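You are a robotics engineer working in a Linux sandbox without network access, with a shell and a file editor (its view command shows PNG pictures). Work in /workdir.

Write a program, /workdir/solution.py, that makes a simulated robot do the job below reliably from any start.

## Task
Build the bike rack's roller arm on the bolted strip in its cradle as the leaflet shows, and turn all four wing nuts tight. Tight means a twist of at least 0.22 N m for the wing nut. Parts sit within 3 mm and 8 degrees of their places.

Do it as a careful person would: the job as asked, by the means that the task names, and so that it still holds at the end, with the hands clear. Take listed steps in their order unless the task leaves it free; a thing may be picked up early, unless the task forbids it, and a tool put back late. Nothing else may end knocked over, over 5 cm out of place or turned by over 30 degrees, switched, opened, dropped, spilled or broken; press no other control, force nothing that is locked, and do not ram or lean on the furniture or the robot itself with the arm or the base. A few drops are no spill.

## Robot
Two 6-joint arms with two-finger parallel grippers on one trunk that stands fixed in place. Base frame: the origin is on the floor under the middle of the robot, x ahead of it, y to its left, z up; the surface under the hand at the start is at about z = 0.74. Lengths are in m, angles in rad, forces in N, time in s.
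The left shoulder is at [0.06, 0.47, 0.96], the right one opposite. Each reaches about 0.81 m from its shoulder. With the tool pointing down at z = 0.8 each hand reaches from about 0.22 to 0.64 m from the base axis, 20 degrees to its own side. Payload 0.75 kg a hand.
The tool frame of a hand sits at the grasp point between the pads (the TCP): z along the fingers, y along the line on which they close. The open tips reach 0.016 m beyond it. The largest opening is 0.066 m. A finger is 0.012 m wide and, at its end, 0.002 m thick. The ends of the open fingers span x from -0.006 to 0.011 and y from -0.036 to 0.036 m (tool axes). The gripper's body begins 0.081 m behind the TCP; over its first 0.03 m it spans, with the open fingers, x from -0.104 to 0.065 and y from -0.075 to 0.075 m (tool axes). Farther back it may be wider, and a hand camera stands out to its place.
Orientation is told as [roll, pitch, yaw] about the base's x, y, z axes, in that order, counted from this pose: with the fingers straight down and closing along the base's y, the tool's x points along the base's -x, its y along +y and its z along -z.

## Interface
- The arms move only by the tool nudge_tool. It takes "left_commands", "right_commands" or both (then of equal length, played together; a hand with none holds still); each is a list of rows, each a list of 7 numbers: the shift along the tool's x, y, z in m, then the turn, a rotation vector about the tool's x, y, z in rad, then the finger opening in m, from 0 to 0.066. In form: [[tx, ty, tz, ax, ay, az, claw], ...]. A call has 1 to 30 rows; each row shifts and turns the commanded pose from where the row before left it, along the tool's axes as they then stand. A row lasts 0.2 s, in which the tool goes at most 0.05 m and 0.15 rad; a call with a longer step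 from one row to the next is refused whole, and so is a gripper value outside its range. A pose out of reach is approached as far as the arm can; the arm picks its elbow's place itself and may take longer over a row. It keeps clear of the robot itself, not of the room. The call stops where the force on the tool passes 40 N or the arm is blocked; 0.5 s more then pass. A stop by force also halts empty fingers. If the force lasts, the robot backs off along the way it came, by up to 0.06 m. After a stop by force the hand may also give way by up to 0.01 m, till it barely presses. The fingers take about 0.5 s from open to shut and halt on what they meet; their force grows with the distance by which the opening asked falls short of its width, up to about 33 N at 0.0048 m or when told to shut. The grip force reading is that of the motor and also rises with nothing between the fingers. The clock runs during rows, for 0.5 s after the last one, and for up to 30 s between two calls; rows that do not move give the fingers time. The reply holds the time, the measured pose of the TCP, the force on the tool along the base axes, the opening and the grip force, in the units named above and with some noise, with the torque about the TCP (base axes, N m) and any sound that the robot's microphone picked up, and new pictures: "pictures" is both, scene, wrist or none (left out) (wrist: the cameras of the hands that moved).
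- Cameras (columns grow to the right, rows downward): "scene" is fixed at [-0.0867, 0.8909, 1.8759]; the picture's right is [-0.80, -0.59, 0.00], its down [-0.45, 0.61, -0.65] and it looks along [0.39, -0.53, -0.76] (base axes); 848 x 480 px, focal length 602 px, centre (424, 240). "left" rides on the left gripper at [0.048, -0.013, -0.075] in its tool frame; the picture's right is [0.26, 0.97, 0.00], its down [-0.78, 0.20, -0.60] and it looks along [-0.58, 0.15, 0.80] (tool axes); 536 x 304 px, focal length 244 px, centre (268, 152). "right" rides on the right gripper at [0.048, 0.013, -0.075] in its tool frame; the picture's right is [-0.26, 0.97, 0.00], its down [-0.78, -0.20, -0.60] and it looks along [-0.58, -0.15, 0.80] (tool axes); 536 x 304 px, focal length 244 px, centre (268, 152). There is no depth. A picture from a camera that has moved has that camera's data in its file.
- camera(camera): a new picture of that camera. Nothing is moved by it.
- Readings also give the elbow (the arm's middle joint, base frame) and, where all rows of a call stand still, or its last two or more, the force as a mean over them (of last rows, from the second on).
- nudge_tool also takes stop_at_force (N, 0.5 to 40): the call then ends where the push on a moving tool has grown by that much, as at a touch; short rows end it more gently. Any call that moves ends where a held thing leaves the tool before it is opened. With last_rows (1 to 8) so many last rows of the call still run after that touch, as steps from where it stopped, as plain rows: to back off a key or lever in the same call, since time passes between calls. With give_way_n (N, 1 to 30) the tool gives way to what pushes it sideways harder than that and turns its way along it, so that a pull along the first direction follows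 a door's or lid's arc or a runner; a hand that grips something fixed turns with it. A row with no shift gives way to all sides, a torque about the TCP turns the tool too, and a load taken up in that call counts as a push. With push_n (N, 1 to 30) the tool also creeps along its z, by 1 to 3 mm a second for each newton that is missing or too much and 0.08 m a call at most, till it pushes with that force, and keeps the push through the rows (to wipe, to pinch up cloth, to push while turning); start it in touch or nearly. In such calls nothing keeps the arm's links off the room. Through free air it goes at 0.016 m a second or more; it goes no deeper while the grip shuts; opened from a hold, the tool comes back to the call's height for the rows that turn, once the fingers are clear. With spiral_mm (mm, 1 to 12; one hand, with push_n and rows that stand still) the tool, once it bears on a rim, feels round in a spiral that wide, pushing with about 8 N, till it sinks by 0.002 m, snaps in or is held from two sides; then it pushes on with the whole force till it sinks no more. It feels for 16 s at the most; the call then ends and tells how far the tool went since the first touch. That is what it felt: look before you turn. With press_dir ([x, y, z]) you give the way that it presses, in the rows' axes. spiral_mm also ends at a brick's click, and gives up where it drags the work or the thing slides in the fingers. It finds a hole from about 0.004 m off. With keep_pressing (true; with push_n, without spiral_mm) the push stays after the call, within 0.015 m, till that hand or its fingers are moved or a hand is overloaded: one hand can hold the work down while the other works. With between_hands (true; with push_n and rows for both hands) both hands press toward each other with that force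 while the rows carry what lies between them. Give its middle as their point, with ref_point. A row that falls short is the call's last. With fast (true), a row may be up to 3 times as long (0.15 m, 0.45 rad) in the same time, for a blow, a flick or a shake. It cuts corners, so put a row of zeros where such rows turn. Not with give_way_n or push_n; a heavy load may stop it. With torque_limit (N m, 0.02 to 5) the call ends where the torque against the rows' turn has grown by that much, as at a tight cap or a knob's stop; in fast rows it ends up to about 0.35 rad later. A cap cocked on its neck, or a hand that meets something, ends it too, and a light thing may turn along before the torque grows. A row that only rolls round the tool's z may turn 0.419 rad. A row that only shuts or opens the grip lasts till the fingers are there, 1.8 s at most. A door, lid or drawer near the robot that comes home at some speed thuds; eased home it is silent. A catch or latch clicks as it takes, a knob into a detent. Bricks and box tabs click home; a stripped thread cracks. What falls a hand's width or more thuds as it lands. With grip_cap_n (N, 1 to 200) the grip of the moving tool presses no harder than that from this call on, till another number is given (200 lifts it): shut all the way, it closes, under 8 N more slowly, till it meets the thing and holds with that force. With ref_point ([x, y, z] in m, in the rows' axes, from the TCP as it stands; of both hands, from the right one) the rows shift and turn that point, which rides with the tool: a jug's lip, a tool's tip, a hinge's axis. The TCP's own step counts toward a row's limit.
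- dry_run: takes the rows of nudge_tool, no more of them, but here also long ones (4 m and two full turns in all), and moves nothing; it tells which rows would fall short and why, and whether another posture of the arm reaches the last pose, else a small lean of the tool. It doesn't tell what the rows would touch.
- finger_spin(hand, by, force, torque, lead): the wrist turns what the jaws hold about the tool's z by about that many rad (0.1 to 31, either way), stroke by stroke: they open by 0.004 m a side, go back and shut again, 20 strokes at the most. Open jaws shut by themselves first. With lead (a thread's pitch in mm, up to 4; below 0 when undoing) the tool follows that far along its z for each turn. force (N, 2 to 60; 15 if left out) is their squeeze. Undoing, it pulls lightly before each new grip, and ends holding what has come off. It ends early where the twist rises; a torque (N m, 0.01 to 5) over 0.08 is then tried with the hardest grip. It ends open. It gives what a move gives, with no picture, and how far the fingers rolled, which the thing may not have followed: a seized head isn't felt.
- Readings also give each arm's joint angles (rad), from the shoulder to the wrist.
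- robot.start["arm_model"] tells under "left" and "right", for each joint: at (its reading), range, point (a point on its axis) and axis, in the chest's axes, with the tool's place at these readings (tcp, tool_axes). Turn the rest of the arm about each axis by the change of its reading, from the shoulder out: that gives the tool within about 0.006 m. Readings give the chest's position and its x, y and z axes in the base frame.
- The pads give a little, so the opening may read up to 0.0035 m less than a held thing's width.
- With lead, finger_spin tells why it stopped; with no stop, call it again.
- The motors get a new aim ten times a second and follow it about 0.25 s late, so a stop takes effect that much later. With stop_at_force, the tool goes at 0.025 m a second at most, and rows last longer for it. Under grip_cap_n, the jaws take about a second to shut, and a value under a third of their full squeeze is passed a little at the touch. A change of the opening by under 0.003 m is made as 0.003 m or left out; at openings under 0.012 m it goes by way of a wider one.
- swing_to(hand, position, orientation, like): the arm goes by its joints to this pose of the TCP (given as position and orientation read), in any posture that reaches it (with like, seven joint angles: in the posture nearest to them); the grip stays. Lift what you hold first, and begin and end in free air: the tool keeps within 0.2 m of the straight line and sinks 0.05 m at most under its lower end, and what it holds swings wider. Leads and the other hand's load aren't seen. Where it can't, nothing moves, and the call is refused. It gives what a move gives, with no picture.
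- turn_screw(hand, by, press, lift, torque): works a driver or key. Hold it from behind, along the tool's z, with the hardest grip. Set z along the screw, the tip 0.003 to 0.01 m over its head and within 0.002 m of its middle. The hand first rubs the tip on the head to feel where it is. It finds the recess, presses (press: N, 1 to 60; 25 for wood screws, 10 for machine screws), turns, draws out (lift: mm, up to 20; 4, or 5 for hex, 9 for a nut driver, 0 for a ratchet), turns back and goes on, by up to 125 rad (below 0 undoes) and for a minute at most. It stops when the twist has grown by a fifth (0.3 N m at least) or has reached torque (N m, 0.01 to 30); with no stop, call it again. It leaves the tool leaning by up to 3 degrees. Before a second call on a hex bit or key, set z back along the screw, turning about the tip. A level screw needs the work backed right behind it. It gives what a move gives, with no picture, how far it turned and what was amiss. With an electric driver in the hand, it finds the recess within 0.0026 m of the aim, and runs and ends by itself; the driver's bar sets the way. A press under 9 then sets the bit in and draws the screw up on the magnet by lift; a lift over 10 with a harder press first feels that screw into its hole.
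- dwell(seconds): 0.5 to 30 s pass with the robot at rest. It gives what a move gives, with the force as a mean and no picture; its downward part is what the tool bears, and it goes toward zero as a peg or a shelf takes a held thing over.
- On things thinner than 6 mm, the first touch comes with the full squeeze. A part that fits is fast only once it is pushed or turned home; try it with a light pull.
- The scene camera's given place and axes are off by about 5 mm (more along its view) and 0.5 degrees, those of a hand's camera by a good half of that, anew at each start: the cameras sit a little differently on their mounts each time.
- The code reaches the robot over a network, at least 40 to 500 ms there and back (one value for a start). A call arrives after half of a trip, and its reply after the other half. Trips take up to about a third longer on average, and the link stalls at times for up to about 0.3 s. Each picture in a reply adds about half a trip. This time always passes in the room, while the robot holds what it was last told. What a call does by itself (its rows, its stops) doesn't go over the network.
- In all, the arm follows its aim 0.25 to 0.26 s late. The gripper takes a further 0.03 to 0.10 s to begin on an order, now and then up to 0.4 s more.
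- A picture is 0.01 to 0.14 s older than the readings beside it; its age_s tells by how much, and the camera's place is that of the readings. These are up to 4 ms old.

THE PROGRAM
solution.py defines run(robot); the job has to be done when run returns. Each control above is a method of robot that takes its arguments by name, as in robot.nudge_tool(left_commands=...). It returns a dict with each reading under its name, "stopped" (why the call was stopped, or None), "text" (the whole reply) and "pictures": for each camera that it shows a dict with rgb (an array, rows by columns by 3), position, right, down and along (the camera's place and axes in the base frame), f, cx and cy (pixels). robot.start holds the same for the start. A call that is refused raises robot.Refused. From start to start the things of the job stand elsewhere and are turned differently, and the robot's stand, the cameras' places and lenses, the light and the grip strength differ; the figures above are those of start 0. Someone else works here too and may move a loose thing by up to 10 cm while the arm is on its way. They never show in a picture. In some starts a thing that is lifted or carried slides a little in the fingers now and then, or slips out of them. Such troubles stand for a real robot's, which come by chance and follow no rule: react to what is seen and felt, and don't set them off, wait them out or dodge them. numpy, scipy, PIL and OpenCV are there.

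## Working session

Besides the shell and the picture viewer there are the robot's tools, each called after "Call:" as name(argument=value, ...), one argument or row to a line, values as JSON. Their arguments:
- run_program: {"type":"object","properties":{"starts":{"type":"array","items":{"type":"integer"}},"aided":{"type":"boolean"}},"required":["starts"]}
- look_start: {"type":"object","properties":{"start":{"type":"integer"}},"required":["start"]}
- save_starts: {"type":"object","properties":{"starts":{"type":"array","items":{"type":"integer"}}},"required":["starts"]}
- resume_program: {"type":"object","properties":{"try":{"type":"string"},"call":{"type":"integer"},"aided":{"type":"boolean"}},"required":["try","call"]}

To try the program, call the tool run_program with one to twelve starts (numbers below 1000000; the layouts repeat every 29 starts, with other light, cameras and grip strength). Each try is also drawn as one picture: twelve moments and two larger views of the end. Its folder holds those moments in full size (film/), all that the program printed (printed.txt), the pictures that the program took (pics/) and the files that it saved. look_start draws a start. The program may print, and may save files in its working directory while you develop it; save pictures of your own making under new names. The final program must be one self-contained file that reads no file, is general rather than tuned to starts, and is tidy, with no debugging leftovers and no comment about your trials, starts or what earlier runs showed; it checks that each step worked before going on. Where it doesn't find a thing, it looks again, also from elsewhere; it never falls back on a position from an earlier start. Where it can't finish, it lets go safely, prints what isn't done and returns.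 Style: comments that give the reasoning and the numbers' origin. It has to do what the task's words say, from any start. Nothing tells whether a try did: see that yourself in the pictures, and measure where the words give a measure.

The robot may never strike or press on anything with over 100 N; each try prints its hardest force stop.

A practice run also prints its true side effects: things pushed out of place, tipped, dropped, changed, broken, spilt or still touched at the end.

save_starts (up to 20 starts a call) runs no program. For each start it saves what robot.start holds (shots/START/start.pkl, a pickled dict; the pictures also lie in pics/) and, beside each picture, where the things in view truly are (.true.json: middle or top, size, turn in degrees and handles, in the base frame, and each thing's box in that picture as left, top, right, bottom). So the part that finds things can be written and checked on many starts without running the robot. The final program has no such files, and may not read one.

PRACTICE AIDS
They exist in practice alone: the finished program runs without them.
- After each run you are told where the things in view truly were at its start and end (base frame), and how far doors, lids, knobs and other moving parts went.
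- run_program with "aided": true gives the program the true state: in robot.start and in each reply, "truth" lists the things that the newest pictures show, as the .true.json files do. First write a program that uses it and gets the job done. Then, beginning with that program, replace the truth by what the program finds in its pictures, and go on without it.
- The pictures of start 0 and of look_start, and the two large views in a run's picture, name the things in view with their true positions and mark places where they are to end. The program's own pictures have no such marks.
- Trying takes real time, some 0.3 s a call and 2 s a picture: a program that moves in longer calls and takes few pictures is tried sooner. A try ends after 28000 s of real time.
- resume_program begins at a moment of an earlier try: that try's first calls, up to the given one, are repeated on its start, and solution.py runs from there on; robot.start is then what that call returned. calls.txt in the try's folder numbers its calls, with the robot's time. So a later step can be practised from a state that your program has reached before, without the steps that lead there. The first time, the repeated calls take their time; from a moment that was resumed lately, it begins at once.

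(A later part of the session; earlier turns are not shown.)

```bash
cd /workdir && cat src/11_work.py
```

```text
# ---------------------------------------------------------------- taking parts and setting them on bolts

SUPPLY = {WASHER: 4, ROLLER: 2, SHORT: 2, PULLEY: 1, LONG: 1, NUT: 4}
APPROACH = 0.045        # the last look at a part is from this far short of the grasp
GENTLE = 10             # N
SIDES = np.array([far * heading(angle) for far in (0.03, 0.042) for angle in np.arange(12) * np.pi / 6])


def upright(pose):
    """The pose turned about its own place until its z is plumb, with the same end up."""
    return Pose(pose.p, axes(np.sign(pose.z[2] + 1e-9) * UP, pose.R[:, 1]) if abs(pose.R[2, 1]) < 0.9 else axes(UP, np.cross(UP, pose.R[:, 0])))


def yaw_of(pose):
    return np.arctan2(pose.R[1, 0], pose.R[0, 0])


class Fitter:
    """The steps with single parts. Each one looks before it acts and checks afterward."""

    def __init__(self, world):
        self.world = world
        self.cradle_lost = False
        self.in_vain = []       # where a part was expected and not seen

    def make_way(self, arm):
        for other in self.world.arms:
            if other is not arm:
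                self.world.park(other)

    def tour(self, arm, sights, distance):
        """Views of points, each with the hand's facing and tilt, from this distance or as much farther as is safe."""
        world, views = self.world, []
        self.make_way(arm)
        for point, facing, tilt in sights:
            poses = (look_pose(arm, point, facing, distance + more, tilt, lowest=0.82) for more in np.arange(0, 0.13, 0.03))
            pose = next((pose for pose in poses if pose and world.clearance(arm, pose[None], OPEN)[0] > 0.02), None)
            if pose:
                arm.opening = OPEN
                world.go(arm, pose)
                views.append(look(arm))
        return views

    def settle(self, part):
        """Takes out what a fit adds to a part that plainly stands or lies on something level."""
        pose = part.pose
        if abs(pose.z[2]) > 0.99:
            pose = upright(pose)
        elif abs(pose.z[2]) < 0.1:
            pose = Pose(pose.p, axes(pose.z * [1, 1, 0], pose.R[:, 1]))
        skin = pose.out(part.kind.skin)
        under = (skin[:, 2] - self.world.floor(skin)).min()
        part.pose = pose.shifted(-under * UP) if -0.006 < under < 0.0025 else pose
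        return part

    def find(self, kind, views, middle, reach):
        """Adds the parts of a kind that these views show and that aren't known yet. Every close look that was in vain counts against a place."""
        world = self.world
        if not views or not self.missing(kind):
            return
        world.bench.adjust(views, (4, 2), (CRADLE, LEFT_BOARD, RIGHT_BOARD), arms=False, moved=())
        wanted = dict.fromkeys(SUPPLY, 0) | {kind: self.missing(kind) + 1}
        found = [part for raised in (False, True) for part in Search(world, views, raised).parts(wanted, middle, reach, world.loose)]
        for part in found:
            part.score -= 0.07 * sum(norm(part.pose.p - place) < 0.015 for place in self.in_vain)
        for part in sorted(found, key=lambda part: -part.score):
            on_bolt = min(norm((part.pose.p - world.bolt(index).p)[:2]) for index in range(4)) < 0.008
            known = any(norm(part.pose.p - other.pose.p) < 0.015 for other in world.loose)
            if part.score > 0.3 and self.missing(kind) and not on_bolt and not known:
                dbg("found", kind.name, at=part.pose, score=part.score)
                world.loose.append(self.settle(part))

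    def missing(self, kind):
        return SUPPLY[kind] - sum(part.kind is kind for part in self.world.loose + sum(self.world.stacks, []))

    def seek_near(self, kind, point, views=()):
        """Looks round a place where a part was last seen, adding to the views that there are of it."""
        arm = min(self.world.arms, key=lambda arm: norm(arm.shoulder - point))
        sights = [(np.r_[point[:2] + (x, y), 0.755], facing, 0) for x, y, facing in
                  ((-0.07, 0, 0), (0.05, 0, 0), (0, 0.05, -1.2 * arm.sign), (0, -0.05, 0.9 * arm.sign))]
        self.find(kind, [*views, *self.tour(arm, sights, 0.25)], point, (0.15, 0.15))

    def seek_everywhere(self, kind, round_number=1):
        """Looks all over the table; each round does so with the hand turned otherwise."""
        middle = self.world.cradle.pose.p
        for arm in self.world.arms:
            if self.missing(kind):
                sights = [(middle + (x, arm.sign * y, 0.755), -0.6 * arm.sign * ((k + round_number) % 3), 0) for k, y in enumerate((0.56, 0.44, 0.32, 0.2, 0.06))
                          for x in (-0.17, -0.06, 0.06, 0.17)[::1 - 2 * (k % 2)]]
                self.find(kind, self.tour(arm, sights, 0.25), middle + (0, 0.33 * arm.sign, 0), (0.27, 0.36))

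    def find_strip(self, pose, other):
        """Finds a strip within 0.14 m of its last pose, apart from the other strip: in a map of the pale wood, then by its edges.
        Gives its pose and the views."""
        last, other = (np.r_[known.p[:2], yaw_of(known)] for known in (pose, other))
        views = [view for arm in self.world.arms for view in self.tour(
            arm, [(pose.p + (x, arm.sign * y, 0), facing * arm.sign, 0.1) for x, y, facing in ((-0.03, 0.3, 0), (0.03, 0.24, -1.2), (0, 0.07, 0))], 0.3)]
        pale = mosaic(views, View.pale, pose.p[2] + STRIP[2] / 2) * (beyond(last, STRIP) < 0.14) * (beyond(other, STRIP) > 0.005)
        x, y, yaw = best_rectangle(pale, STRIP, last[2] + np.arange(-0.6, 0.61, 0.015))
        fit = Fit(Body(STRIP_SHAPE, Pose((x, y, pose.p[2]), about(2, yaw))), views,
                  [slide(0.005, np.eye(3)), twist(0.02, np.eye(3))], sum(self.world.stacks, []))
        dbg("strip found", share=fit.share, count=fit.count, was=pose, now=fit.pose)
        if fit.share < 0.35:
            raise Trouble("a strip is not to be seen")
        return fit.pose, views

    def find_cradle(self):
        """Finds the loose cradle anew, after it may have been pushed."""
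        world = self.world
        last = world.bolted.pose.shifted(((BUILT_TOP if world.strip_on else STRIP_TOP) - STRIP[2] / 2) * UP)
        found, views = self.find_strip(last, Pose() if world.strip_on else world.top_strip.pose)
        world.move_cradle(found.p - last.p, yaw_of(found) - yaw_of(last), last.p)
        # The stacks may hide the strip's ends. Its place along its length shows better in what stands on it and round it.
        frame = world.bolted.pose
        stacked = [Solid(frame.into(part.pose.out(solid.corners))) for part in sum(world.stacks, []) for solid in part.shape.solids]
        marks = Shape(stacked + BOLTED_SHAPE.solids[1:] + fixture_shape(CRADLE, ["stop"]), spacing=0.004)
        fits = [Fit(Body(marks, frame @ Pose((0, y, 0))), views, [slide(0.002)], [world.top_strip], 100, 2) for y in np.arange(-0.06, 0.061, 0.006)]
        dbg("cradle", shares=[fit.share for fit in fits], off=max(fits, key=lambda fit: fit.share).pose.p - frame.p)
        world.move_cradle(max(fits, key=lambda fit: fit.share).pose.p - frame.p, 0, frame.p)
        self.cradle_lost = False

    def recognise(self, part, view):
        """Fits a loose part to a close view. Tells whether it is there."""
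        kind, raised = part.kind, self.world.on_shelf(part.pose.p)
        search = Search(self.world, [view], raised)
        others = [other for other in self.world.loose if other is not part and norm(other.pose.p - part.pose.p) < 0.1]
        unsure = [slide(0.003), slide(0.0007, [UP]), twist(0.12), twist(0.06, np.eye(3)[:2])]
        fits = [Fit(part, [view], unsure, others)]
        if kind is NUT or search.judge(kind, fits[0], [view]) < 0.5:        # it may lie otherwise than was thought
            rival = Search(self.world, [view] + part.views, raised).part_at(kind, part.pose.p, others)
            fits += [Fit(rival, [view], unsure, others)] if rival else []
        # Steel mirrors the table at some angles; from this close, a good outline is proof enough.
        scores = [max(search.judge(kind, fit, [view]), fit.share - 0.2) - 0.03 * k for k, fit in enumerate(fits)]
        dbg("recognise", kind.name, scores=scores, shares=[fit.share for fit in fits], was=part.pose, now=[fit.pose for fit in fits])
        if max(scores) > 0.3:
            part.pose, part.views = fits[np.argmax(scores)].pose, [view] + part.views[:3]
            self.settle(part)
        return max(scores) > 0.3

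    def check(self, part, view):
        """Whether a loose part is still there; if not, it is sought nearby."""
        if self.recognise(part, view):
            return True
        self.world.loose.remove(part)
        self.in_vain.append(part.pose.p)
        self.seek_near(part.kind, part.pose.p)
        return False

    def come_near(self, move):
        """Takes a last look at a part from close by. Gives the tool's pose on it, or None if it lies otherwise than was planned for."""
        world, part, arm = self.world, move.part, move.arm
        planned = part.pose @ move.grasp
        approach = backed(planned, APPROACH)
        self.make_way(arm)
        Hands(arm).grip(OPEN if world.clearance(arm, approach[None], OPEN)[0] > 0.008 else opening_for(move.width))
        world.go(arm, approach)
        if not self.check(part, look(arm)):
            return None
        tool = part.pose @ move.grasp
        if norm(tool.p - planned.p) > 0.005 or norm(turn_vector(tool.R @ planned.R.T)) > 0.2:
            part.failures += 0.1
            return None
        return tool

    def drag(self, move):
        """Presses the shut fingertips on a part with a few newtons, and draws it over the table."""
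        part, arm, hands = move.part, move.arm, Hands(move.arm)
        shift, tool = move.stop.p - part.pose.p, self.come_near(move)
        if tool:
            part.failures, part.dragged = part.failures + 0.3, unit(shift)
            hands.grip(0)
            hands.creep([tool], tool.z)
            steps = np.linspace(0, 1, 8)[:, None]
            hands.follow([tool.shifted(np.vstack([-0.007 * steps * UP, steps * shift - 0.007 * UP]))])
            part.pose = part.pose.shifted((arm.pose.p - tool.p) * [1, 1, 0])
            dbg("dragged", off=arm.pose.p - tool.p, force=arm.force)
            hands.line([backed(arm.pose, APPROACH).shifted(0.005 * UP)], 0.015)
            hands.grip(OPEN)
            self.check(part, look(arm))

    def take(self, move):
        """Picks a part up. Tells False if a new plan is needed."""
        world, part, arm, hands = self.world, move.part, move.arm, Hands(move.arm)
        tool, opening = self.come_near(move), opening_for(move.width)
        if not tool:
            return False
        approach = arm.pose
        # Fingers that have missed a part were most likely too high.
        tool = world.on_floor(tool.shifted(-0.002 * (part.failures >= 1) * UP), opening)[0]
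        part.failures += 1
        hands.grip(opening)
        hands.creep([tool], tool.z)
        if world.on_floor(tool.shifted(-0.0015 * UP), opening)[1] > 0:      # the arm's height is unsure by that much
            hands.touch_down()
        off = tool.into(arm.pose.p)
        dbg("at grasp", off=off, tool=tool)
        if norm(off) > 0.005:
            hands.line([approach])
            raise Trouble(f"the fingers met something on their way to a {part.kind.name}")
        # A lying nut offers the pads only the thin edges of its wings, and the full squeeze would flip it out.
        hands.grip(0, GENTLE if part.kind is NUT and move.stop else 200)
        dbg("closed", width=arm.width, expected=move.width)
        # The pads give by up to 3.5 mm; an eight-sided part is 3 mm wider over its corners; a wing may turn flat between them.
        width = arm.width
        if not (EMPTY if move.width == WING_WIDTH else move.width - 0.0045) < width < move.width + 0.004:
            hands.grip(opening)
            hands.line([approach])
            raise Trouble(f"the fingers closed to {width:.4f} m on a {part.kind.name}")
        world.loose.remove(part)
        held = arm.pose.inv() @ part.pose
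        arm.held = Part(part.kind, Pose(held.p * [1, 0, 1] + move.grasp.inv().p * [0, 1, 0], move.grasp.R.T))
        arm.held.failures, arm.held.stops = part.failures - 1, part.stops
        hands.shift(0.012 * UP, 0.006)
        hands.shift(0.03 * UP)
        return True

    def fit_held(self, arm, view, size=1.0):
        """Finds how the part sits in the fingers, and tells whether it shows there. They centre it and square it
        to their faces; it may slide and swivel between them."""
        held, tool = arm.held, view.tool
        body, (x, y, z) = Body(held.shape, tool @ held.pose), tool.R.T
        unsure = [slide(0.003 * size, [x, z]), slide(0.0004, [y]), twist(0.13 * size, [y]), twist(0.03, [x, z])]
        if held.kind in STRIP_ENDS.values():      # both hands keep it level, but it may roll between the fingers
            x, y, z = body.pose.R.T
            unsure = [slide(0.003 * size, [y, z]), slide(0.0015 * size, [x]), twist(0.1 * size, [y]), twist(0.015, [x, z])]
        if held.kind.sides < 12:
            unsure.append(twist(0.15 * size, [body.pose.z]))
        fit = Fit(body, [view], unsure)
        dbg("held", held.kind.name, share=fit.share, count=fit.count, was=held.pose, now=tool.inv() @ fit.pose)
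        if fit.share > 0.35:
            held.pose = tool.inv() @ fit.pose
        return fit.share > 0.35 or (size < 2.5 and self.fit_held(arm, view, 2.5))

    def see_held(self, arm, size=1.0):
        view = look(arm)
        if not self.fit_held(arm, view, size):
            raise Trouble(f"the {arm.held.kind.name} does not sit in the fingers as it should")
        return view

    def hiding(self, view):
        """What may stand between the camera and a bolt."""
        held = view.arm.held
        return sum(self.world.stacks, []) + ([Body(held.shape, view.tool @ held.pose)] if held else [])

    def fit_site(self, index, view, guess, size):
        """Fits a bolt and the strip round it to a view, close to a guess."""
        unsure = [slide(size), slide(size, [UP]), twist(6 * size, np.eye(3)[:2]), twist(10 * size)]
        return Fit(Body(BOLT_SITES[self.world.strip_on][index], guess), [view], unsure, self.hiding(view))

    def fit_bolt(self, index, view):
        """How surely (up to 1) a view shows a bolt within 12 mm of where it is thought to be, and the pose of its top.
        The strip's long edges fit anywhere along it, so the bolt's end is sought first, on its own."""
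        guess = self.world.bolt(index)

        def fit_end(pose, size):
            fit = Fit(Body(BOLT_ENDS[self.world.strip_on], pose), [view], [slide(size), slide(0.3 * size, [UP])], self.hiding(view), 200, 2)
            # The thread and the holes have edges too, but the flat end is of a more even shade.
            uneven = ramp(sample(view.light, view.project(fit.pose.out(BOLT_FACE))).std(), 0.04, 0.3)
            return fit.share * min(fit.count / 45, 1) * (1 - 0.35 * uneven), fit.pose
< truncated lines 262-273 >
...t_bolt(index, view)
        if score > 0.55:
            self.world.note_bolt(index, bolt.p)
        return bolt if score > (0.3 if norm(bolt.p - self.world.bolt(index).p) < 0.004 else 0.45) else None

    def bolt_in_sight(self, arm, tool, index):
        """How well the upper end of a bolt shows from a tool pose, past the fingers and what they hold. Its tip counts most."""
        camera, depths = tool @ arm.true_mount(), np.array([0, 0, 0.003, 0.007, 0.013, 0.02])
        points = (self.world.bolt(index).p - depths[:, None, None] * UP + 0.008 * heading(np.arange(6) * np.pi / 3)).reshape(-1, 3)
        local = camera.into(points)
        seen = (np.abs(local[:, :2]) < local[:, 2:] * [1.0, 0.58]).all(1)
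        for body in (Body(arm.held.shape, tool @ arm.held.pose), Body(fingers_shape(round(arm.width, 3)), tool)):
            seen &= ~body.hides(camera.p, points)
        return seen.mean() - norm(local[0])

    def glimpse_bolt(self, hands, tools, which, index, used):
        """Right over a bolt, the part hides its end. So the hands step aside from these poses, for one of them to see it.
        `used` keeps a cost for each side, so that every look is from another."""
        world, arm = self.world, hands.arms[which]
        carried = [world.top_strip] * (len(tools) > 1)
        score = np.array([self.bolt_in_sight(arm, tools[which].shifted(side), index) for side in SIDES]) - 2 * norm(SIDES) - used
        for holder, tool in zip(hands.arms, tools):
            aside = tool.shifted(SIDES - 0.002 * UP)
            score[(holder.room(aside) < -0.03) | (world.clearance(holder, aside, holder.width, holder.held, carried) < 0.005)] -= 10
        side = SIDES[score.argmax()]
        used += 0.25 * (norm(SIDES - side) < 0.02)
        if carried:
            hands.line([tool.shifted(side) for tool in tools], 0.015)
        else:
            world.go(arm, tools[0].shifted(side))
        return self.see_bolt(index, self.see_held(arm))

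    def thread(self, hands, indices, tool_axes):
        """Brings the hole under each hand over its bolt and presses it on. Gives the bolts' poses as the hands see them,
        and how far the part has gone on."""
        world, arms, kind = self.world, hands.arms, hands.arms[0].held.kind
        bolts = [world.bolt(index) for index in indices]
        # As it begins to sink, the arm drifts ahead by a millimetre or so. The aim allows for that, and more after a miss.
        leads = np.tile([-0.0006, 0, 0], (len(arms), 1))

        def over(height, shifts=0 * leads):
            """The tools' poses with the part upright, its underside this high over the bolt's tip."""
            return [upright(Pose(bolt.p + shift + (BOLT_TIP - BOLT_TOP + height + kind.length / 2) * UP, turned @ arm.held.pose.R))
                    @ arm.held.pose.inv() for arm, bolt, turned, shift in zip(arms, bolts, tool_axes, shifts)]

        def offsets(bolts):
            return np.array([(arm.pose @ arm.held.pose).p - bolt.p for arm, bolt in zip(arms, bolts)])

        def measure():
            """How far the part's underside is below the tips (0 if it is beside one or askew), and each hole's offset."""
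            for arm in arms:
                self.see_held(arm)
            offs, tilt = offsets(bolts), max(angle_between(arm.pose.R @ arm.held.pose.z, UP) for arm in arms)
            depth = BOLT_TIP - BOLT_TOP + kind.length / 2 - offs[:, 2].max()
            dbg("pressed", kind.name, depth=depth, off=offs, tilt=tilt)
            return depth * (norm(offs[:, :2]).max() < 0.005 and tilt < 0.25), offs * [1, 1, 0]

        used, unseen = np.zeros((len(arms), len(SIDES))), 0
        for attempt in range(7):
            seen = [self.glimpse_bolt(hands, over(0.018), k, index, used[k]) for k, index in enumerate(indices)]
            # The top strip's holes are as far apart as the bolts, so along it both hands must see the same offset.
            dbg("glimpse", spread=1e3 * np.ptp(offsets(seen) @ world.bolted.pose.R[:, 1]) if all(seen) else -1)
            if not all(seen) or np.ptp(offsets(seen) @ world.bolted.pose.R[:, 1]) > 0.004:
                unseen += 1
                self.cradle_lost = unseen > 2
                if self.cradle_lost:
                    raise Trouble("a bolt is not to be seen where it was")
                continue
            bolts = seen
            hands.line(over(0.018), 0.012)
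            hands.creep(over(0.008), -UP)
            fits = [self.fit_site(index, self.see_held(arm, 0.4), bolt, 0.0006) for arm, index, bolt in zip(arms, indices, bolts)]
            dbg("second", share=[fit.share for fit in fits], off=[fit.pose.p - bolt.p for fit, bolt in zip(fits, bolts)])
            bolts = [fit.pose if fit.share > 0.5 else bolt for fit, bolt in zip(fits, bolts)]
            hands.creep(over(0.003), -UP)
            dbg("before", off=offsets(bolts))
            # A part that misses stops within 2 mm of the tip's height; a nut that fits, 5 to 8 mm under it. In between,
            # the hole's rim is on the tip's flank, and a further push takes it on. Pushed hard, a nut spins out of the fingers.
            push, least, most = (0.013, 0.0045, 0.0095) if kind is NUT else (0.015, 0.0055, 0.03)
            hands.press(push, over(0.003, leads))
            depth, offs = measure()
            if 0.002 < depth < least and (len(arms) == 1 or norm(offs).max() < 0.0015):
                hands.press(push - 0.009, [pose.shifted(-0.5 * off) for pose, off in zip(hands.poses, offs)])
                depth, offs = measure()
            if least < depth < most:
                return bolts, depth
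            leads = np.clip(leads - 0.2 * offs, -0.002, 0.002)
            hands.shift(0.028 * UP, 0.008)
        raise Trouble(f"the {kind.name} does not go onto its bolt")

    def set_on(self, arm, index):
        """Threads the held part on a bolt, lowers it and lets go."""
        world, held, hands, kind = self.world, arm.held, Hands(arm), arm.held.kind
        ends = [held.pose] + [held.pose @ Pose(R=about(0, np.pi))] * (kind is not NUT)
        settings = [Planner(world, kind, index).setting(arm, end.inv()) for end in ends]
        end = np.argmin([setting[0] for setting in settings])
        cost, tool_axes, lowest = settings[end]
        if cost == NO_WAY:
            raise Trouble(f"the {kind.name} sits in the fingers so that it can't be set on its bolt")
        held.pose = ends[end]
        (bolt,), depth = self.thread(hands, [index], [tool_axes])
        if BOLT_TIP - depth > lowest + 0.003 and kind is not NUT:
            short = hands.lower(BOLT_TIP - depth - lowest - 0.001)
            dbg("lowered", off=short)
        turned = arm.pose.R @ held.pose.R
        arm.held = None
        hands.grip(opening_for(kind.width))
        self.rise(arm, bolt.p[2] + (0.026 if kind is NUT else 0.018))
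        hands.grip(OPEN)
        if not self.is_seated(kind, index, look(arm), bolt, [turned]) and not self.seek_on_bolt(kind, index):
            raise Trouble(f"the {kind.name} is not to be seen on its bolt")

    def rise(self, arm, height):
        """Straight up, until the fingertips are at this height."""
        for _ in range(3):
            rise = height - arm.pose.out(hand_points(arm, arm.width)[0])[:, 2].min()
            if rise > 0.003:
                Hands(arm).shift(rise * UP, 0.015)

    def fit_nut(self, index, guess, views, height, lean):
        """How surely some views show a nut on a bolt (0: not at all), and its pose. `height` and `lean` tell how unsure those are."""
        world, best, pose = self.world, 0, guess
        unsure = [slide(0.0015), slide(height, [UP]), twist(0.2), twist(lean, np.eye(3)[:2])]
        yaws, pivot = np.arange(9) * np.pi / 9, np.r_[guess.p[:2], STRIP_TOP - STRIP[2]]
        # The bolted strip can rock in its cradle by 0.1 rad. Sought that widely, the wings also fit the strip's edges,
        # so such a fit needs a higher score.
        for rocks, turns, least in (([0], [0], 0.45), ([0], yaws[1:], 0.5), ((-0.1, -0.066, -0.033, 0.033, 0.066, 0.1), yaws, 0.6)):
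            starts = [guess.turned(yaw * UP).turned(rock * world.bolted.pose.R[:, 1], pivot) for yaw in turns for rock in rocks]
            fit = max((Fit(Part(NUT, start), views, unsure, [world.bolted]) for start in starts), key=lambda fit: fit.share)
            score = nut_score(fit, views) * (abs(fit.pose.p[2] - guess.p[2]) < 0.005)
            dbg("nut", index, len(views), share=fit.share, score=score, was=guess, now=fit.pose, height=fit.pose.out(NUT_FOOT)[2] - BUILT_TOP)
            if score > max(least, best + 0.04):
                best, pose = score, fit.pose
            if best > SURE_NUT:
                world.note_bolt(index, pose.out(NUT_FOOT))
                break
        return best, pose

    def is_seated(self, kind, index, view, bolt, turns):
        """Whether a view shows such a part, turned in one of these ways, as the next one on a bolt. If so, it is noted."""
        world = self.world
        place = bolt.p + (world.seat(index, kind) + kind.length / 2 - BOLT_TOP) * UP
        starts = [upright(Pose(place, turned)) for turned in turns]
        if kind is NUT:         # it sits loosely on the thread's start until it is turned, and may lean
            score, pose = self.fit_nut(index, starts[0], [view], 0.002, 0.1)
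            seated, place = score > SURE_NUT, np.r_[pose.p[:2], place[2]]
        else:
            unsure = [slide(0.001), slide(0.002, [UP]), twist(0.15), twist(0.02, np.eye(3)[:2])]
            fit = max((Fit(Part(kind, start), [view], unsure, world.stacks[index] + [world.bolted]) for start in starts), key=lambda fit: fit.share)
            dbg("seat", kind.name, share=fit.share, count=fit.count, was=Pose(place, fit.pose.R), now=fit.pose)
            seated, pose = fit.share > 0.4 and abs(fit.pose.p[2] - place[2]) < 0.004, fit.pose
        if seated:
            world.stacks[index].append(Part(kind, Pose(place, pose.R)))
        return seated

    def seek_on_bolt(self, kind, index):
        """Looks from other sides whether such a part is the next one on a bolt. If not, it may have fallen beside it."""
        bolt = self.world.bolt(index)
        arm = min(self.world.arms, key=lambda arm: norm(arm.shoulder - bolt.p))
        point = np.r_[bolt.p[:2], self.world.seat(index, kind) + kind.length / 2]
        turns = about(2, np.arange(0, 2 * np.pi / kind.sides, 0.3))
        views = self.tour(arm, [(point, facing * arm.sign, 0.15) for facing in (0, -1.2)], 0.17)
        if any(self.is_seated(kind, index, view, self.see_bolt(index, view) or bolt, turns) for view in views):
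            return True
        self.seek_near(kind, bolt.p, views)
        return False

    def put_down(self, arm, stop):
        """Lays the held part on the table, and looks how it has come to lie."""
        world, held, hands = self.world, arm.held, Hands(arm)
        kind, opening = held.kind, opening_for(arm.width + 0.002)
        tool = stop @ held.pose.inv()
        world.go(arm, tool.shifted(0.03 * UP))
        # A pinched nut may have swivelled beyond telling. No harm: the soft arm feels the table.
        self.fit_held(arm, look(arm))
        # The tool keeps its planned axes and sinks until the part or a fingertip is on the table.
        tool = world.on_floor(resting(kind, stop.p * [1, 1, 0] + TABLE * UP, tool.R @ held.pose.R) @ held.pose.inv(), opening)[0]
        hands.creep([tool.shifted(0.004 * UP)], -UP)
        hands.press(0.005)
        pose = arm.pose @ held.pose
        arm.held = None
        hands.grip(opening)
        if kind is NUT and pose.z[2] > 0.72:
            pose = upright(Pose(pose.out(NUT_FOOT) - NUT_FOOT, pose.R))
        part = Part(kind, resting(kind, pose.p * [1, 1, 0] + TABLE * UP, pose.R))
        part.failures, part.stops = held.failures, held.stops + 1
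        world.loose.append(part)
        hands.line([backed(arm.pose, APPROACH).shifted(0.005 * UP)], 0.015)
        hands.grip(OPEN)
        self.check(part, look(arm))

    def empty(self, arm):
        """Lays what a hand holds on the free table. Tells whether it held anything."""
        held = arm.held
        if arm.holds():
            self.rise(arm, max(arm.pose.p[2], TABLE + 0.04))
            stop = any_stop(self.world, arm, held.kind, held.pose.inv())
            if stop is None:
                raise Trouble(f"there is no free place for the {held.kind.name}")
            held.failures += 0.5
            self.put_down(arm, stop)
            return True
        if arm.opening == 0:
            Hands(arm).grip(opening_for(arm.width))
        self.rise(arm, arm.pose.p[2] + 0.01)
        return False

    def recover(self, arm, kind, index):
        """After trouble, empties the hand and finds out where the part is now."""
        last = arm.pose.p
        if not self.empty(arm) and self.missing(kind):
            if norm((last - self.world.bolt(index).p)[:2]) < 0.03:
                self.seek_on_bolt(kind, index)
            else:
                self.seek_near(kind, last)

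    def bring(self, kind, index):
        """Gets a part of this kind onto a bolt."""
        world, count, arm = self.world, len(self.world.stacks[index]), None
        searches = 0
        for attempt in range(25):
            try:
                if arm:
                    self.recover(arm, kind, index)
                if self.cradle_lost:
                    self.find_cradle()
                    if self.missing(kind):
                        self.seek_on_bolt(kind, index)
                if len(world.stacks[index]) > count:
                    return
                arm, move = None, Planner(world, kind, index).plan([part for part in world.loose if part.kind is kind])
                if move.part is None:
                    searches += 1
                    if searches > 3:
                        break
                    world.loose = [part for part in world.loose if part.kind is not kind]
                    self.seek_everywhere(kind, searches)
                    # A part that is nowhere on the table may be on the bolt after all, and this elsewhere than was thought.
                    self.cradle_lost = not any(part.kind is kind for part in world.loose)
                    continue
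                dbg("move", kind.name, index, move.arm.side, cost=move.cost, at=move.part.pose, stop=move.stop, tool=move.part.pose @ move.grasp)
                arm = move.arm
                if move.width == 0:
                    self.drag(move)
                elif self.take(move):
                    if move.stop:
                        self.put_down(arm, move.stop)
                    else:
                        self.set_on(arm, index)
                        return
                arm = None
            except Trouble as trouble:
                print(f"Trying again: {trouble}.")
                dbg("trouble", str(trouble))
        raise Trouble(f"no {kind.name} could be brought onto bolt {index + 1}")
```

```bash
cd /workdir && cat src/13_nuts.py
```

```text
# ---------------------------------------------------------------- turning the wing nuts

# The fingers stand to both sides of the hub like a fork, and push the wings round with their edges. Nothing is
# squeezed, so the hand may lean and be off the bolt's axis by some millimetres.
FORK = 0.027            # while it comes down
NARROW_FORK = 0.021     # while it turns: a wing's tip could slip past the wide one
SLACK = 0.72            # from its middle position, the fork turns this far before it meets the wings
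PITCH = 0.00125
TRAVEL = 0.0075         # from the thread's start down to the strip: six turns
LIFT = 0.028            # this far back, the fingertips are clear of the wings
# The torque reading includes up to 0.1 N m of the wrist's friction, so this leaves about twice the 0.22 N m asked for.
TIGHT = 0.55
NUT_ORDER = (0, 3, 1, 2)    # the ends first, so that the strip is held level


def fork_axis(world, index):
    """The arm that reaches a nut with the least lean, and the direction of its fingers."""
    point = world.bolt(index).p + 0.02 * UP
    for lean in np.arange(0, 0.7, 0.02):
        for arm in sorted(world.arms, key=lambda arm: norm(arm.shoulder - point)):
            z = turn(lean * np.cross(unit((point - arm.shoulder) * [1, 1, 0]), UP)) @ -UP
            if joint_room((arm.motors_for(backed(Pose(point, axes(z, [0, 1, 0])), [0, LIFT]))) * [1, 1, 1, 1, 1, 0]).min() > 0.02:
                return arm, z
    raise Trouble("a bolt is out of reach")


def fork_pose(arm, nut, z):
    """The tool's pose astride a nut, with the wrist wound back as far as it goes."""
    # The lower fingertip stays 4 mm or more over the nut's foot, and the tool's axis meets the nut's half way up the wings.
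    tips = max(0.008, 0.004 + 0.016 * norm(z[:2]))
    place = nut.pose.out(NUT_FOOT) + 0.013 * UP + ((0.013 - tips) / -z[2] - 0.016) * z
    tools = Pose(place, axes(z, np.outer([1, -1], np.cross(z, nut.pose.R[:, 1]))))
    spin = arm.motors_for(tools)[:, 5]
    return tools[np.where(spin > JOINT_LOW[5], spin, np.inf).argmin()]


def gap_under(pose):
    """How high over the top strip a nut's foot is."""
    return pose.out(NUT_FOOT)[2] - BUILT_TOP


def spin_rows(arm, angle, step):
    count = int(abs(angle) / step) + 1
    return [[0, 0, 0, 0, 0, angle / count, arm.opening]] * count


class NutFitter(StripFitter):
    def see_nut(self, index, views):
        """Finds how the nut on a bolt is turned and where it is, and tells how surely. Its height takes two views
        to tell and is unsure even then, so the search for it starts half way to what the turns made give."""
        nut = self.world.stacks[index][-1]
        guess = upright(nut.pose).shifted((max(TRAVEL - nut.turns * PITCH, 0) - gap_under(nut.pose)) / 2 * UP)
        score, pose = self.fit_nut(index, guess, views, 0.002 if len(views) > 1 else 0.0003, 0.12 if nut.turns < 1 else 0.03)
        nut.pose = pose.shifted((np.clip(gap_under(pose), 0, TRAVEL + 0.0015) - gap_under(pose)) * UP)
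        return score

    def astride(self, arm, z, index):
        """Sets the fork on a nut, with one look before the wrist winds back and one after."""
        hands, nut = Hands(arm), self.world.stacks[index][-1]

        def wind_back():
            angle = arm.motors_for(fork_pose(arm, nut, z))[5] - arm.q[5]
            if abs(angle) > 0.2:
                self.rise(arm, nut.pose.p[2] + NUT.length / 2 + 0.006)
                arm.send(spin_rows(arm, angle, 0.4))

        above = backed(fork_pose(arm, nut, z), LIFT)
        if norm(above.p - arm.pose.p) > 0.008 or angle_between(z, arm.pose.z) > 0.1:
            self.world.go(arm, above.turned(2.4 * z))
        if arm.opening != FORK:
            hands.grip(FORK)
        views = [look(arm)]
        self.see_nut(index, views)
        wind_back()
        if self.see_nut(index, views + [look(arm)]) < (0.5 if nut.turns < 2 else 0.45):
            raise Trouble("the wing nut is not to be seen on its bolt")
        wind_back()
        tool = fork_pose(arm, nut, z)
        hands.line([backed(tool, 0.008)], 0.01)
        hands.line([tool], 0.004)
        dbg("astride", off=tool.into(arm.pose.p), spin=arm.q[5])

    @staticmethod
    def note_turn(nut, angle):
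        turns = max(angle, 0) / (2 * np.pi)
        nut.turns += turns
        nut.pose = nut.pose.turned(-2 * np.pi * turns * UP).shifted(-turns * PITCH * UP)

    def stroke(self, arm, nut, slowly):
        """Turns the fork to the wrist's end. Tells whether the nut held it up before."""
        start = arm.q[5]
        rows = spin_rows(arm, JOINT_HIGH[5] - start, 0.05 if slowly else 0.4)
        stopped = arm.send(rows, may_stop=True, torque_limit=0.15)
        dbg("stroke", spin=[start, arm.q[5]], torque=arm.motor_torques()[5], stopped=(stopped or "")[:20])
        self.note_turn(nut, arm.q[5] - start - SLACK)
        return bool(stopped)

    def pull_tight(self, arm, nut):
        """Turns on in steps that can't overshoot: a seated nut takes up to 6 N m per rad. Tells whether the torque was reached.
        A fork that bears on one wing only walks off the nut, and has to be set anew."""
        start, place = arm.q[5], arm.pose.p
        for _ in range(50):
            missing = TIGHT + arm.motor_torques()[5]
            dbg("pull", spin=100 * arm.q[5], torque=TIGHT - missing, width=arm.width, drift=norm(arm.pose.p - place))
            if missing < 0 or arm.q[5] > JOINT_HIGH[5] + 0.08 or norm(arm.pose.p - place) > 0.004:
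                break
            arm.send(spin_rows(arm, (missing + 0.1) / 6, 0.4) + arm.still(2), may_stop=True)
        self.note_turn(nut, arm.q[5] - start - 0.15)
        return missing < 0

    def tighten(self, index):
        """Runs the nut on a bolt down, half a turn to a stroke, and pulls it tight."""
        nut, (arm, z) = self.world.stacks[index][-1], fork_axis(self.world, index)
        hands = Hands(arm)
        self.make_way(arm)
        for _ in range(30):
            self.astride(arm, z, index)
            gap = gap_under(nut.pose)
            # A stop takes effect 0.25 s late, so the last two turns are slow.
            hands.grip(NARROW_FORK)
            held_up = self.stroke(arm, nut, nut.turns > 4 or gap < 0.002)
            # A nut that binds while it is still high is cocked on the thread, and is turned back a little.
            cocked = held_up and nut.turns < 3 and gap > 0.004
            tight = held_up and not cocked and self.pull_tight(arm, nut)
            arm.opening = FORK
            back = min(2 * SLACK + 0.5 if cocked else 0.35, arm.q[5] - JOINT_LOW[5])
            arm.send(spin_rows(arm, -back, 0.25), may_stop=True)
            hands.line([backed(arm.pose, LIFT)], 0.012)
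            if tight:
                return
        raise Trouble("the wing nut does not run down")

    def fasten(self, index):
        """Sees to it that a bolt has its nut, and that this is tight."""
        world, stack = self.world, self.world.stacks[index]
        for attempt in range(4):
            if stack[-1].kind is not NUT:
                self.bring(NUT, index)
            try:
                return self.tighten(index)
            except Trouble as trouble:
                print(f"Trying again: {trouble}.")
                dbg("trouble", str(trouble))
                self.rise(fork_axis(world, index)[0], BOLT_TIP + 0.03)
                # Only a nut that has not taken the thread yet can have fallen off.
                if stack[-1].turns < 2:
                    turns = stack.pop().turns
                    if self.seek_on_bolt(NUT, index):
                        stack[-1].turns = turns
                elif attempt:
                    self.find_cradle()
        raise Trouble(f"the wing nut on bolt {index + 1} could not be tightened")

    def recheck(self):
        """Tightening one nut may draw the strip down from under another. So they are tried in turn, until none has given way since."""
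        waiting = list(NUT_ORDER[-2::-1])
        for _ in range(12):
            index = waiting.pop(0)
            before = self.world.stacks[index][-1].turns
            self.fasten(index)
            given = 2 * np.pi * (self.world.stacks[index][-1].turns - before)
            dbg("given", index, angle=100 * given)
            if given > 0.5:
                waiting += [other for other in NUT_ORDER if other != index and other not in waiting]
            if not waiting:
                return
        raise Trouble("the wing nuts keep giving way")
```

```bash
cd /workdir && sed -n 255,280p src/11_work.py; cat src/14_run.py; cat d.py | head -50; ls runs | tail -12
```

```text
        guess = self.world.bolt(index)

        def fit_end(pose, size):
            fit = Fit(Body(BOLT_ENDS[self.world.strip_on], pose), [view], [slide(size), slide(0.3 * size, [UP])], self.hiding(view), 200, 2)
            # The thread and the holes have edges too, but the flat end is of a more even shade.
            uneven = ramp(sample(view.light, view.project(fit.pose.out(BOLT_FACE))).std(), 0.04, 0.3)
            return fit.share * min(fit.count / 45, 1) * (1 - 0.35 * uneven), fit.pose

        steps = np.linspace(-0.012, 0.012, 7)
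        ends = sorted((fit_end(guess.shifted([x, y, 0]), 0.0017) for x in steps for y in steps), key=lambda end: -end[0])
        sites = [self.fit_site(index, view, Pose((*pose.p[:2], guess.p[2]), guess.R), 0.0012) for pose in [guess] + [end[1] for end in ends[:4]]]
        scores = np.array([0.7 * fit_end(site.pose, 0.0002)[0] + 0.3 * site.share for site in sites])
        # The arm's errors explain 2 mm; a place farther off needs better proof.
        best = np.argmax(scores - 0.15 * ramp(norm([site.pose.p - guess.p for site in sites]), 0.002, 0.005))
        dbg("bolt", index, score=scores[best], share=sites[best].share, count=sites[best].count, was=guess, now=sites[best].pose)
        return scores[best], sites[best].pose

    def see_bolt(self, index, view):
        score, bolt = self.fit_bolt(index, view)
        if score > 0.55:
            self.world.note_bolt(index, bolt.p)
        return bolt if score > (0.3 if norm(bolt.p - self.world.bolt(index).p) < 0.004 else 0.45) else None

    def bolt_in_sight(self, arm, tool, index):
        """How well the upper end of a bolt shows from a tool pose, past the fingers and what they hold. Its tip counts most."""
        camera, depths = tool @ arm.true_mount(), np.array([0, 0, 0.003, 0.007, 0.013, 0.02])


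# ---------------------------------------------------------------- the job

def prepare(arms):
    """Surveys the table, from other viewpoints if need be, and notes the loose parts."""
    for offset in (0, 0.03, 0.06):
        try:
            world, views = survey(arms, offset)
            break
        except Trouble as trouble:
            print(f"Looking again: {trouble}.")
    else:
        raise Trouble("the cradle, the peg boards and the leaflet could not all be found")
    fitter = NutFitter(world)
    world.loose = [fitter.settle(part) for part in Search(world, views).parts(SUPPLY, world.cradle.pose.p, (0.3, 0.63))]
    return fitter


def let_go(fitter):
    """Puts down whatever the hands still hold, and takes them out of the way."""
    world = fitter.world
    if any(arm.held and arm.held.kind in STRIP_ENDS.values() for arm in world.arms):
        fitter.lay_back()
    for arm in world.arms:
        fitter.empty(arm)
        world.park(arm)


def run(robot):
    steps = [(f"{kind.name} on bolt {index + 1}", NutFitter.bring, (kind, index)) for kind, index in sum(STACKING, [])]
    steps.append(("top strip on the bolts", NutFitter.set_strip, ()))
    steps += [(f"wing nut tight on bolt {index + 1}", NutFitter.fasten, (index,)) for index in NUT_ORDER]
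    steps.append(("last check of the wing nuts", NutFitter.recheck, ()))
    fitter = None
    try:
        fitter = prepare([Arm(robot, side) for side in ("left", "right")])
        while steps:
            name, step, arguments = steps[0]
            dbg("state", fitter.world, name)
            step(fitter, *arguments)
            steps.pop(0)
        print("The roller arm is built and its four wing nuts are tight.")
    except (Trouble, robot.Refused) as trouble:
        print(f"Giving up: {trouble}. Not done: {', '.join(step[0] for step in steps)}.")
    try:
        if fitter:
            let_go(fitter)
    except (Trouble, robot.Refused) as trouble:
        print(f"The hands could not be taken clear: {trouble}.")
# d.py run [tags,] [from] [to]
import pickle,sys,glob,numpy as np
from scipy.spatial.transform import Rotation as Ro
np.set_printoptions(precision=1,suppress=True,linewidth=220)
d=sorted(glob.glob('/workdir/runs/%s*'%sys.argv[1]))[0]; D,S=pickle.load(open(d+'/dbg.pkl','rb'))
tags=sys.argv[2].split(',') if len(sys.argv)>2 and sys.argv[2]!='all' else None
lo=int(sys.argv[3]) if len(sys.argv)>3 else 0; hi=int(sys.argv[4]) if len(sys.argv)>4 else 1e9
isp=lambda v:isinstance(v,(tuple,list)) and len(v)==3 and isinstance(v[0],str) and v[0]=='pose'
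A=lambda v,f='%.1f':'['+' '.join(f%x for x in np.ravel(v))+']'
def f(n,v,k):
    if isp(v):
        if n=='now' and 'was' in k: w=k['was']; return A((v[1]-w[1])*1e3)+A(np.degrees(Ro.from_matrix(v[2]@w[2].T).as_rotvec()),'%.0f')
        return A(v[1],'%.3f')+'t%.0f'%np.degrees(np.arccos(np.clip(v[2][2,2],-1,1)))
    if isinstance(v,list): return ' '.join(f(n,x,k) for x in v)
    if v is None or isinstance(v,(str,bool)): return str(v)
    if n in('across','ahead','off','depth','gone','asked','width','expected','height'): return A(np.array(v)*1e3)
    return A(v,'%.2f') if np.ndim(v) else '%.2f'%v if isinstance(v,float) else str(v)
for c,t,a,k in D:
    if (tags is None or t in tags) and lo<=c<=hi: print(c,t,*[f('',x,{}) for x in a],*[n+'='+f(n,v,k) for n,v in k.items() if n!='was'])
if tags==['state']: print([(c,t) for c,t,_ in S])
037_start36
038_start37
039_start39
040_start58
040_start59
040_start60
040_start62
040_start63
040_start64
040_start66
040_start67
040_start69
```

```bash
cd /workdir && cat src/03_arm.py
```

```text
# ---------------------------------------------------------------- the arms

LINK_TO_TOOL = np.array([[0.0, 0, 1], [0, 1, 0], [-1, 0, 0]])
# Joints: azimuth, shoulder, elbow, forearm roll, wrist pitch, spin. Plans keep inside these limits:
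# the arm model's ranges less a margin, the elbow short of straight, the wrist off its singular pose.
JOINT_LOW = np.array([-2.0, -1.1, 0.52, -2.2, 0.25, -2.85])
JOINT_HIGH = np.array([2.0, 1.17, 2.85, 2.2, 2.1, 2.85])
# A joint stands still until its motor's torque passes its friction. FRICTION (N m) is a little less
# than that torque as the readings show it; the shoulder's grows with the wrist's reach (N m per m,
# sinking and rising). GIVE (rad per N m) is the lag of a joint behind its aim.
FRICTION = np.array([0.2, 0.0, 0.7, 0.06, 0.15, 0.025])
SHOULDER_FRICTION = (2.0, 4.3)
GIVE = np.array([0.004, 0.007, 0.004, 0.02, 0.012, 0.035])
# What the motors' readings don't show, with its expected size: joint offsets (6), sag of shoulder,
# elbow, forearm roll and wrist per metre of lever (4), the shoulder's place (3), and the camera's
# turn (3) and shift (3) on its mount.
ERROR_SIZE = np.array([0.03, 0.03, 0.03, 0.07, 0.07, 0.08, 0.02, 0.02, 0.08, 0.08,
                       0.002, 0.001, 0.005, 0.005, 0.005, 0.005, 0.0022, 0.0018, 0.003])


def joint_room(q):
    return np.minimum(q - JOINT_LOW, JOINT_HIGH - q).min(-1)


class Arm:
    """One arm: its kinematics, its latest readings, and moves to true (calibrated) tool poses."""

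    def __init__(self, robot, side):
        self.robot, self.side = robot, side
        self.sign = 1 if side == "left" else -1
        model = robot.start["arm_model"][side]
        point = np.array(model["point"])
        self.shoulder = point[1] + robot.start["chest position"]
        upper = point[3] - point[1]
        self.upper, self.fore = norm(upper), norm(point[5] - point[3])
        self.hand = norm(model["tcp"] - point[5])
        self.bend = np.arctan2(np.copysign(norm(upper[:2]), upper[0]), upper[2]) - model["at"][1]
        self.error = np.zeros(len(ERROR_SIZE))
        self.opening = OPEN
        self.held = None                # the part in the fingers, with its pose in the tool's axes
        self.read(robot.start)
        self.mount = self.reading.inv() @ camera_pose(robot.start["pictures"][side])

    def chain(self, q):
        """The tool's pose, and each joint's axis and a point on it."""
        azimuth, lift, elbow, roll, pitch, spin = np.moveaxis(q, -1, 0)
        base = about(2, azimuth)
        fore = base @ about(1, lift + elbow - np.pi / 2)
        rolled = fore @ about(0, roll)
        hand = rolled @ about(1, pitch)
        mid = self.shoulder + self.upper * (base @ about(1, lift + self.bend))[..., 2]
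        wrist = mid + self.fore * fore[..., 0]
        tool = Pose(wrist + self.hand * hand[..., 0], hand @ about(0, spin) @ LINK_TO_TOOL)
        top = 0 * mid + self.shoulder
        return (tool, np.stack([base[..., 2], base[..., 1], base[..., 1], fore[..., 0], rolled[..., 1], hand[..., 0]], -2),
                np.stack([top, top, mid, wrist, wrist, wrist], -2))

    def forward(self, q):
        return self.chain(q)[0]

    def inverse(self, pose):
        """Joint angles with the elbow up; a pose out of reach gives a straight elbow."""
        w = pose.p - self.hand * pose.z - self.shoulder
        far, azimuth = norm(w), np.arctan2(w[..., 1], w[..., 0])
        fold = np.arccos(np.clip((far ** 2 - self.upper ** 2 - self.fore ** 2) / (2 * self.upper * self.fore), -1, 1))
        lift = (np.arctan2(norm(w[..., :2]), w[..., 2]) - self.bend
                - np.arctan2(self.fore * np.sin(fold), self.upper + self.fore * np.cos(fold)))
        elbow = fold + self.bend
        fore = about(2, azimuth) @ about(1, lift + elbow - np.pi / 2)
        m = np.swapaxes(fore, -1, -2) @ pose.R @ LINK_TO_TOOL.T
        return np.stack([azimuth, lift, elbow, np.arctan2(m[..., 1, 0], -m[..., 2, 0]),
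                         np.arccos(np.clip(m[..., 0, 0], -1, 1)), np.arctan2(m[..., 0, 1], m[..., 0, 2])], -1)

    def joint_error(self, q, error):
        tool, axis, point = self.chain(q)
        # The weight of the hand acts about 0.12 m behind the TCP.
        lever = dot(np.cross((tool.p - 0.12 * tool.z)[..., None, :] - point, -UP), axis)
        sag = lever[..., 1:5] * error[..., 6:10]
        return error[..., :6] + np.pad(sag, [(0, 0)] * (sag.ndim - 1) + [(1, 1)])

    def true_pose(self, q, error=None):
        """Where the tool really is when the motors read q."""
        error = self.error if error is None else error
        return self.forward(q + self.joint_error(q, error)).shifted(error[..., 10:13])

    def true_mount(self, error=None):
        error = self.error if error is None else error
        return Pose(self.mount.p + error[..., 16:19], self.mount.R @ turn(error[..., 13:16]))

    def motors_for(self, pose):
        q = self.inverse(pose.shifted(-self.error[10:13]))
        return q - self.joint_error(q, self.error)

    def room(self, pose):
        """How far (rad) the nearest joint is inside its limits at this pose; below 0: out of reach."""
        return joint_room(self.inverse(pose) - self.error[:6])

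    def read(self, reply):
        get = lambda name: np.array(reply[f"{self.side}_{name}"], float)
        self.reply = reply
        self.reading = Pose(get("position"), Rotation.from_euler("xyz", get("orientation")).as_matrix() @ TOOL_DOWN)
        self.q = self.inverse(self.reading)
        self.force, self.torque = get("force"), get("wrist_torque")
        self.width, self.squeeze = float(get("width")), float(get("grasp_force"))
        return reply

    @property
    def pose(self):
        return self.true_pose(self.q)

    def motor_torques(self):
        """The torque left in each motor beyond the weight: the force reading belongs to the three
        joints that carry the wrist, the torque reading to the wrist's own."""
        _, axis, point = self.chain(self.q)
        return np.r_[np.cross(axis[:3], point[3] - point[:3]) @ self.force, axis[3:] @ self.torque]

    def aims(self, path):
        """Aims for a path of motor angles: each joint is led by what its friction takes up."""
        held, lead, last, out = self.motor_torques(), np.zeros(6), self.q, []
        for q in path:
            way, friction = np.sign(q - last), FRICTION.copy()
            reach = norm(self.chain(q)[2][3, :2] - self.shoulder[:2])
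            friction[1] = reach * SHOULDER_FRICTION[int(way[1] < 0)]
            moves = np.abs(q - last) > 0.001
            lead = np.where(moves, way * GIVE * np.maximum(friction + way * held, 0), lead)
            last = np.where(moves, q, last)
            out.append(q + lead)
        return self.forward(np.array(out))

    def rows_to(self, aims):
        rows, last = [], self.reading
        for k in range(len(aims.p)):
            step = last.inv() @ aims[k]
            count = int(max(norm(step.p) / 0.048, norm(turn_vector(step.R)) / 0.145)) + 1
            for i in range(count):
                small = Pose().toward(step, i / count).inv() @ Pose().toward(step, (i + 1) / count)
                rows.append([*small.p, *turn_vector(small.R), self.opening])
            last = aims[k]
        return rows

    def still(self, count):
        return [[0.0] * 6 + [self.opening]] * count

    def send(self, rows, **options):
        return play({self: rows}, **options)

    def holds(self):
        """Whether the fingers still have their part. After a stop, they need a moment to tell."""
        if self.held:
            with contextlib.suppress(Trouble):
                self.send(self.still(5))
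        return self.held is not None

    def joint_path(self, start, end):
        dense = self.forward(start + np.linspace(0, 1, 11)[:, None] * (end - start))
        span = max(norm(np.diff(dense.p, axis=0)).max() / 0.04,
                   norm(turn_vector(dense.R[1:] @ np.swapaxes(dense.R[:-1], 1, 2))).max() / 0.13)
        count = int(10 * span) + 1
        return start + np.arange(1, count + 1)[:, None] / count * (end - start)

    def follow(self, path):
        self.send(self.rows_to(self.aims(path)))

    def swing(self, goal):
        """A move straight in the joints, which never runs into a joint's limit on the way."""
        self.follow(self.joint_path(self.q, self.motors_for(goal)))


def play(rows, may_stop=False, **options):
    """Plays each arm's rows, 30 to a call. A stop is trouble unless it is expected; then it is told."""
    count = max(map(len, rows.values()))
    for k in range(0, count, 30):
        commands = {arm.side + "_commands": np.array(own + arm.still(count - len(own)))[k:k + 30].tolist() for arm, own in rows.items()}
        reply = next(iter(rows)).robot.nudge_tool(**commands, **options)
        for arm in rows:
            arm.read(reply)
        for arm in rows:
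            if arm.held and arm.width < EMPTY:
                lost, arm.held = arm.held, None
                raise Trouble(f"the {lost.kind.name} has slipped out of the {arm.side} hand")
        if reply["stopped"] and not may_stop:
            raise Trouble(f"a move was stopped: {reply['stopped']}")
        if reply["stopped"]:
            break
    return reply["stopped"]


class Hands:
    """Fine moves of one hand, or of both with one thing between them. Goals are lists of poses, one for each hand."""

    def __init__(self, *arms):
        self.arms = arms

    @property
    def poses(self):
        return [arm.pose for arm in self.arms]

    def grip(self, opening, force=200):
        for arm in self.arms:
            arm.opening = float(opening)
        play({arm: arm.still(1) for arm in self.arms}, grip_cap_n=force)

    def tied(self, goals, turn_too=False):
        """Two hands on one thing can't change their distance or turn on their own, and must not keep trying to."""
        if len(self.arms) == 1 or self.arms[0].held is None:
            return goals
        (a, b), apart = self.poses, goals[0].p - goals[1].p
        stretch = (norm(apart) - norm(a.p - b.p)) * unit(apart) / 2
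        return [Pose(goal.p + way * stretch, goal.R if turn_too else pose.R) for goal, pose, way in zip(goals, (a, b), (-1, 1))]

    def follow(self, paths):
        play({arm: arm.rows_to(arm.aims(arm.motors_for(path))) for arm, path in zip(self.arms, paths)})

    def line(self, goals, step=0.025):
        """A straight move, `step` metres to a row."""
        pairs = list(zip(self.poses, self.tied(goals, turn_too=True)))
        count = 1 + int(max(max(norm(goal.p - here.p) / step, norm(turn_vector(goal.R @ here.R.T)) / 0.11) for here, goal in pairs))
        self.follow([here.toward(goal, np.arange(1, count + 1) / count) for here, goal in pairs])

    def shift(self, shift, step=0.025):
        self.line([pose.shifted(shift) for pose in self.poses], step)

    def creep(self, goals, ways):
        """Comes up to the goals along `ways` in ever shorter steps, each of which also corrects the error across. It never
        goes back: joints that keep their direction follow within 0.6 mm, whereas one that reverses lags by millimetres."""
        ways = np.broadcast_to(ways, (len(goals), 3))
        for _ in range(5):
            aims = self.tied(goals)
            ahead = dot([aim.p - pose.p for aim, pose in zip(aims, self.poses)], ways).max()
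            if ahead < 0.0015:
                break
            self.line([aim.shifted(-way * (0.4 * ahead if ahead > 0.005 else 0)) for aim, way in zip(aims, ways)], 0.008)

    def press(self, distance, starts=None, step=0.002):
        """Sinks in one slow stroke, from the start poses if they are given, and tells how far each hand fell short.
        The soft arm presses with about 0.6 N for each millimetre of that."""
        starts = self.tied(starts or self.poses)
        drops = np.linspace(0, distance, int(distance / step) + 2)[1:, None] * UP
        self.follow([start.shifted(-drops) for start in starts])
        return np.array([pose.p[2] - start.p[2] + distance for pose, start in zip(self.poses, starts)])

    def touch_down(self):
        """Feels for the table up to 3 mm below. In free air, the joints' friction reads as up to 5 N.
        It then only eases the motors: a step back up would make the hand jump."""
        arm = self.arms[0]
        for _ in range(2):
            if arm.force[2] < 7:
                self.press(0.0015)
        if arm.force[2] > 9:
            arm.send(arm.rows_to(arm.forward(arm.q + 0.4 * GIVE * arm.motor_torques())[None]))

    def lower(self, distance):
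        """Sinks in several strokes, until it is there or held up."""
        starts, count = self.poses, int(distance / 0.016) + 1
        for k in range(count):
            short = self.press(distance / count, [start.shifted(-k * distance / count * UP) for start in starts], 0.006)
            if short.max() > 0.005:
                break
        return short + (count - 1 - k) * distance / count


def camera_pose(picture):
    return Pose(picture["position"], axes(picture["along"], picture["down"]))
```

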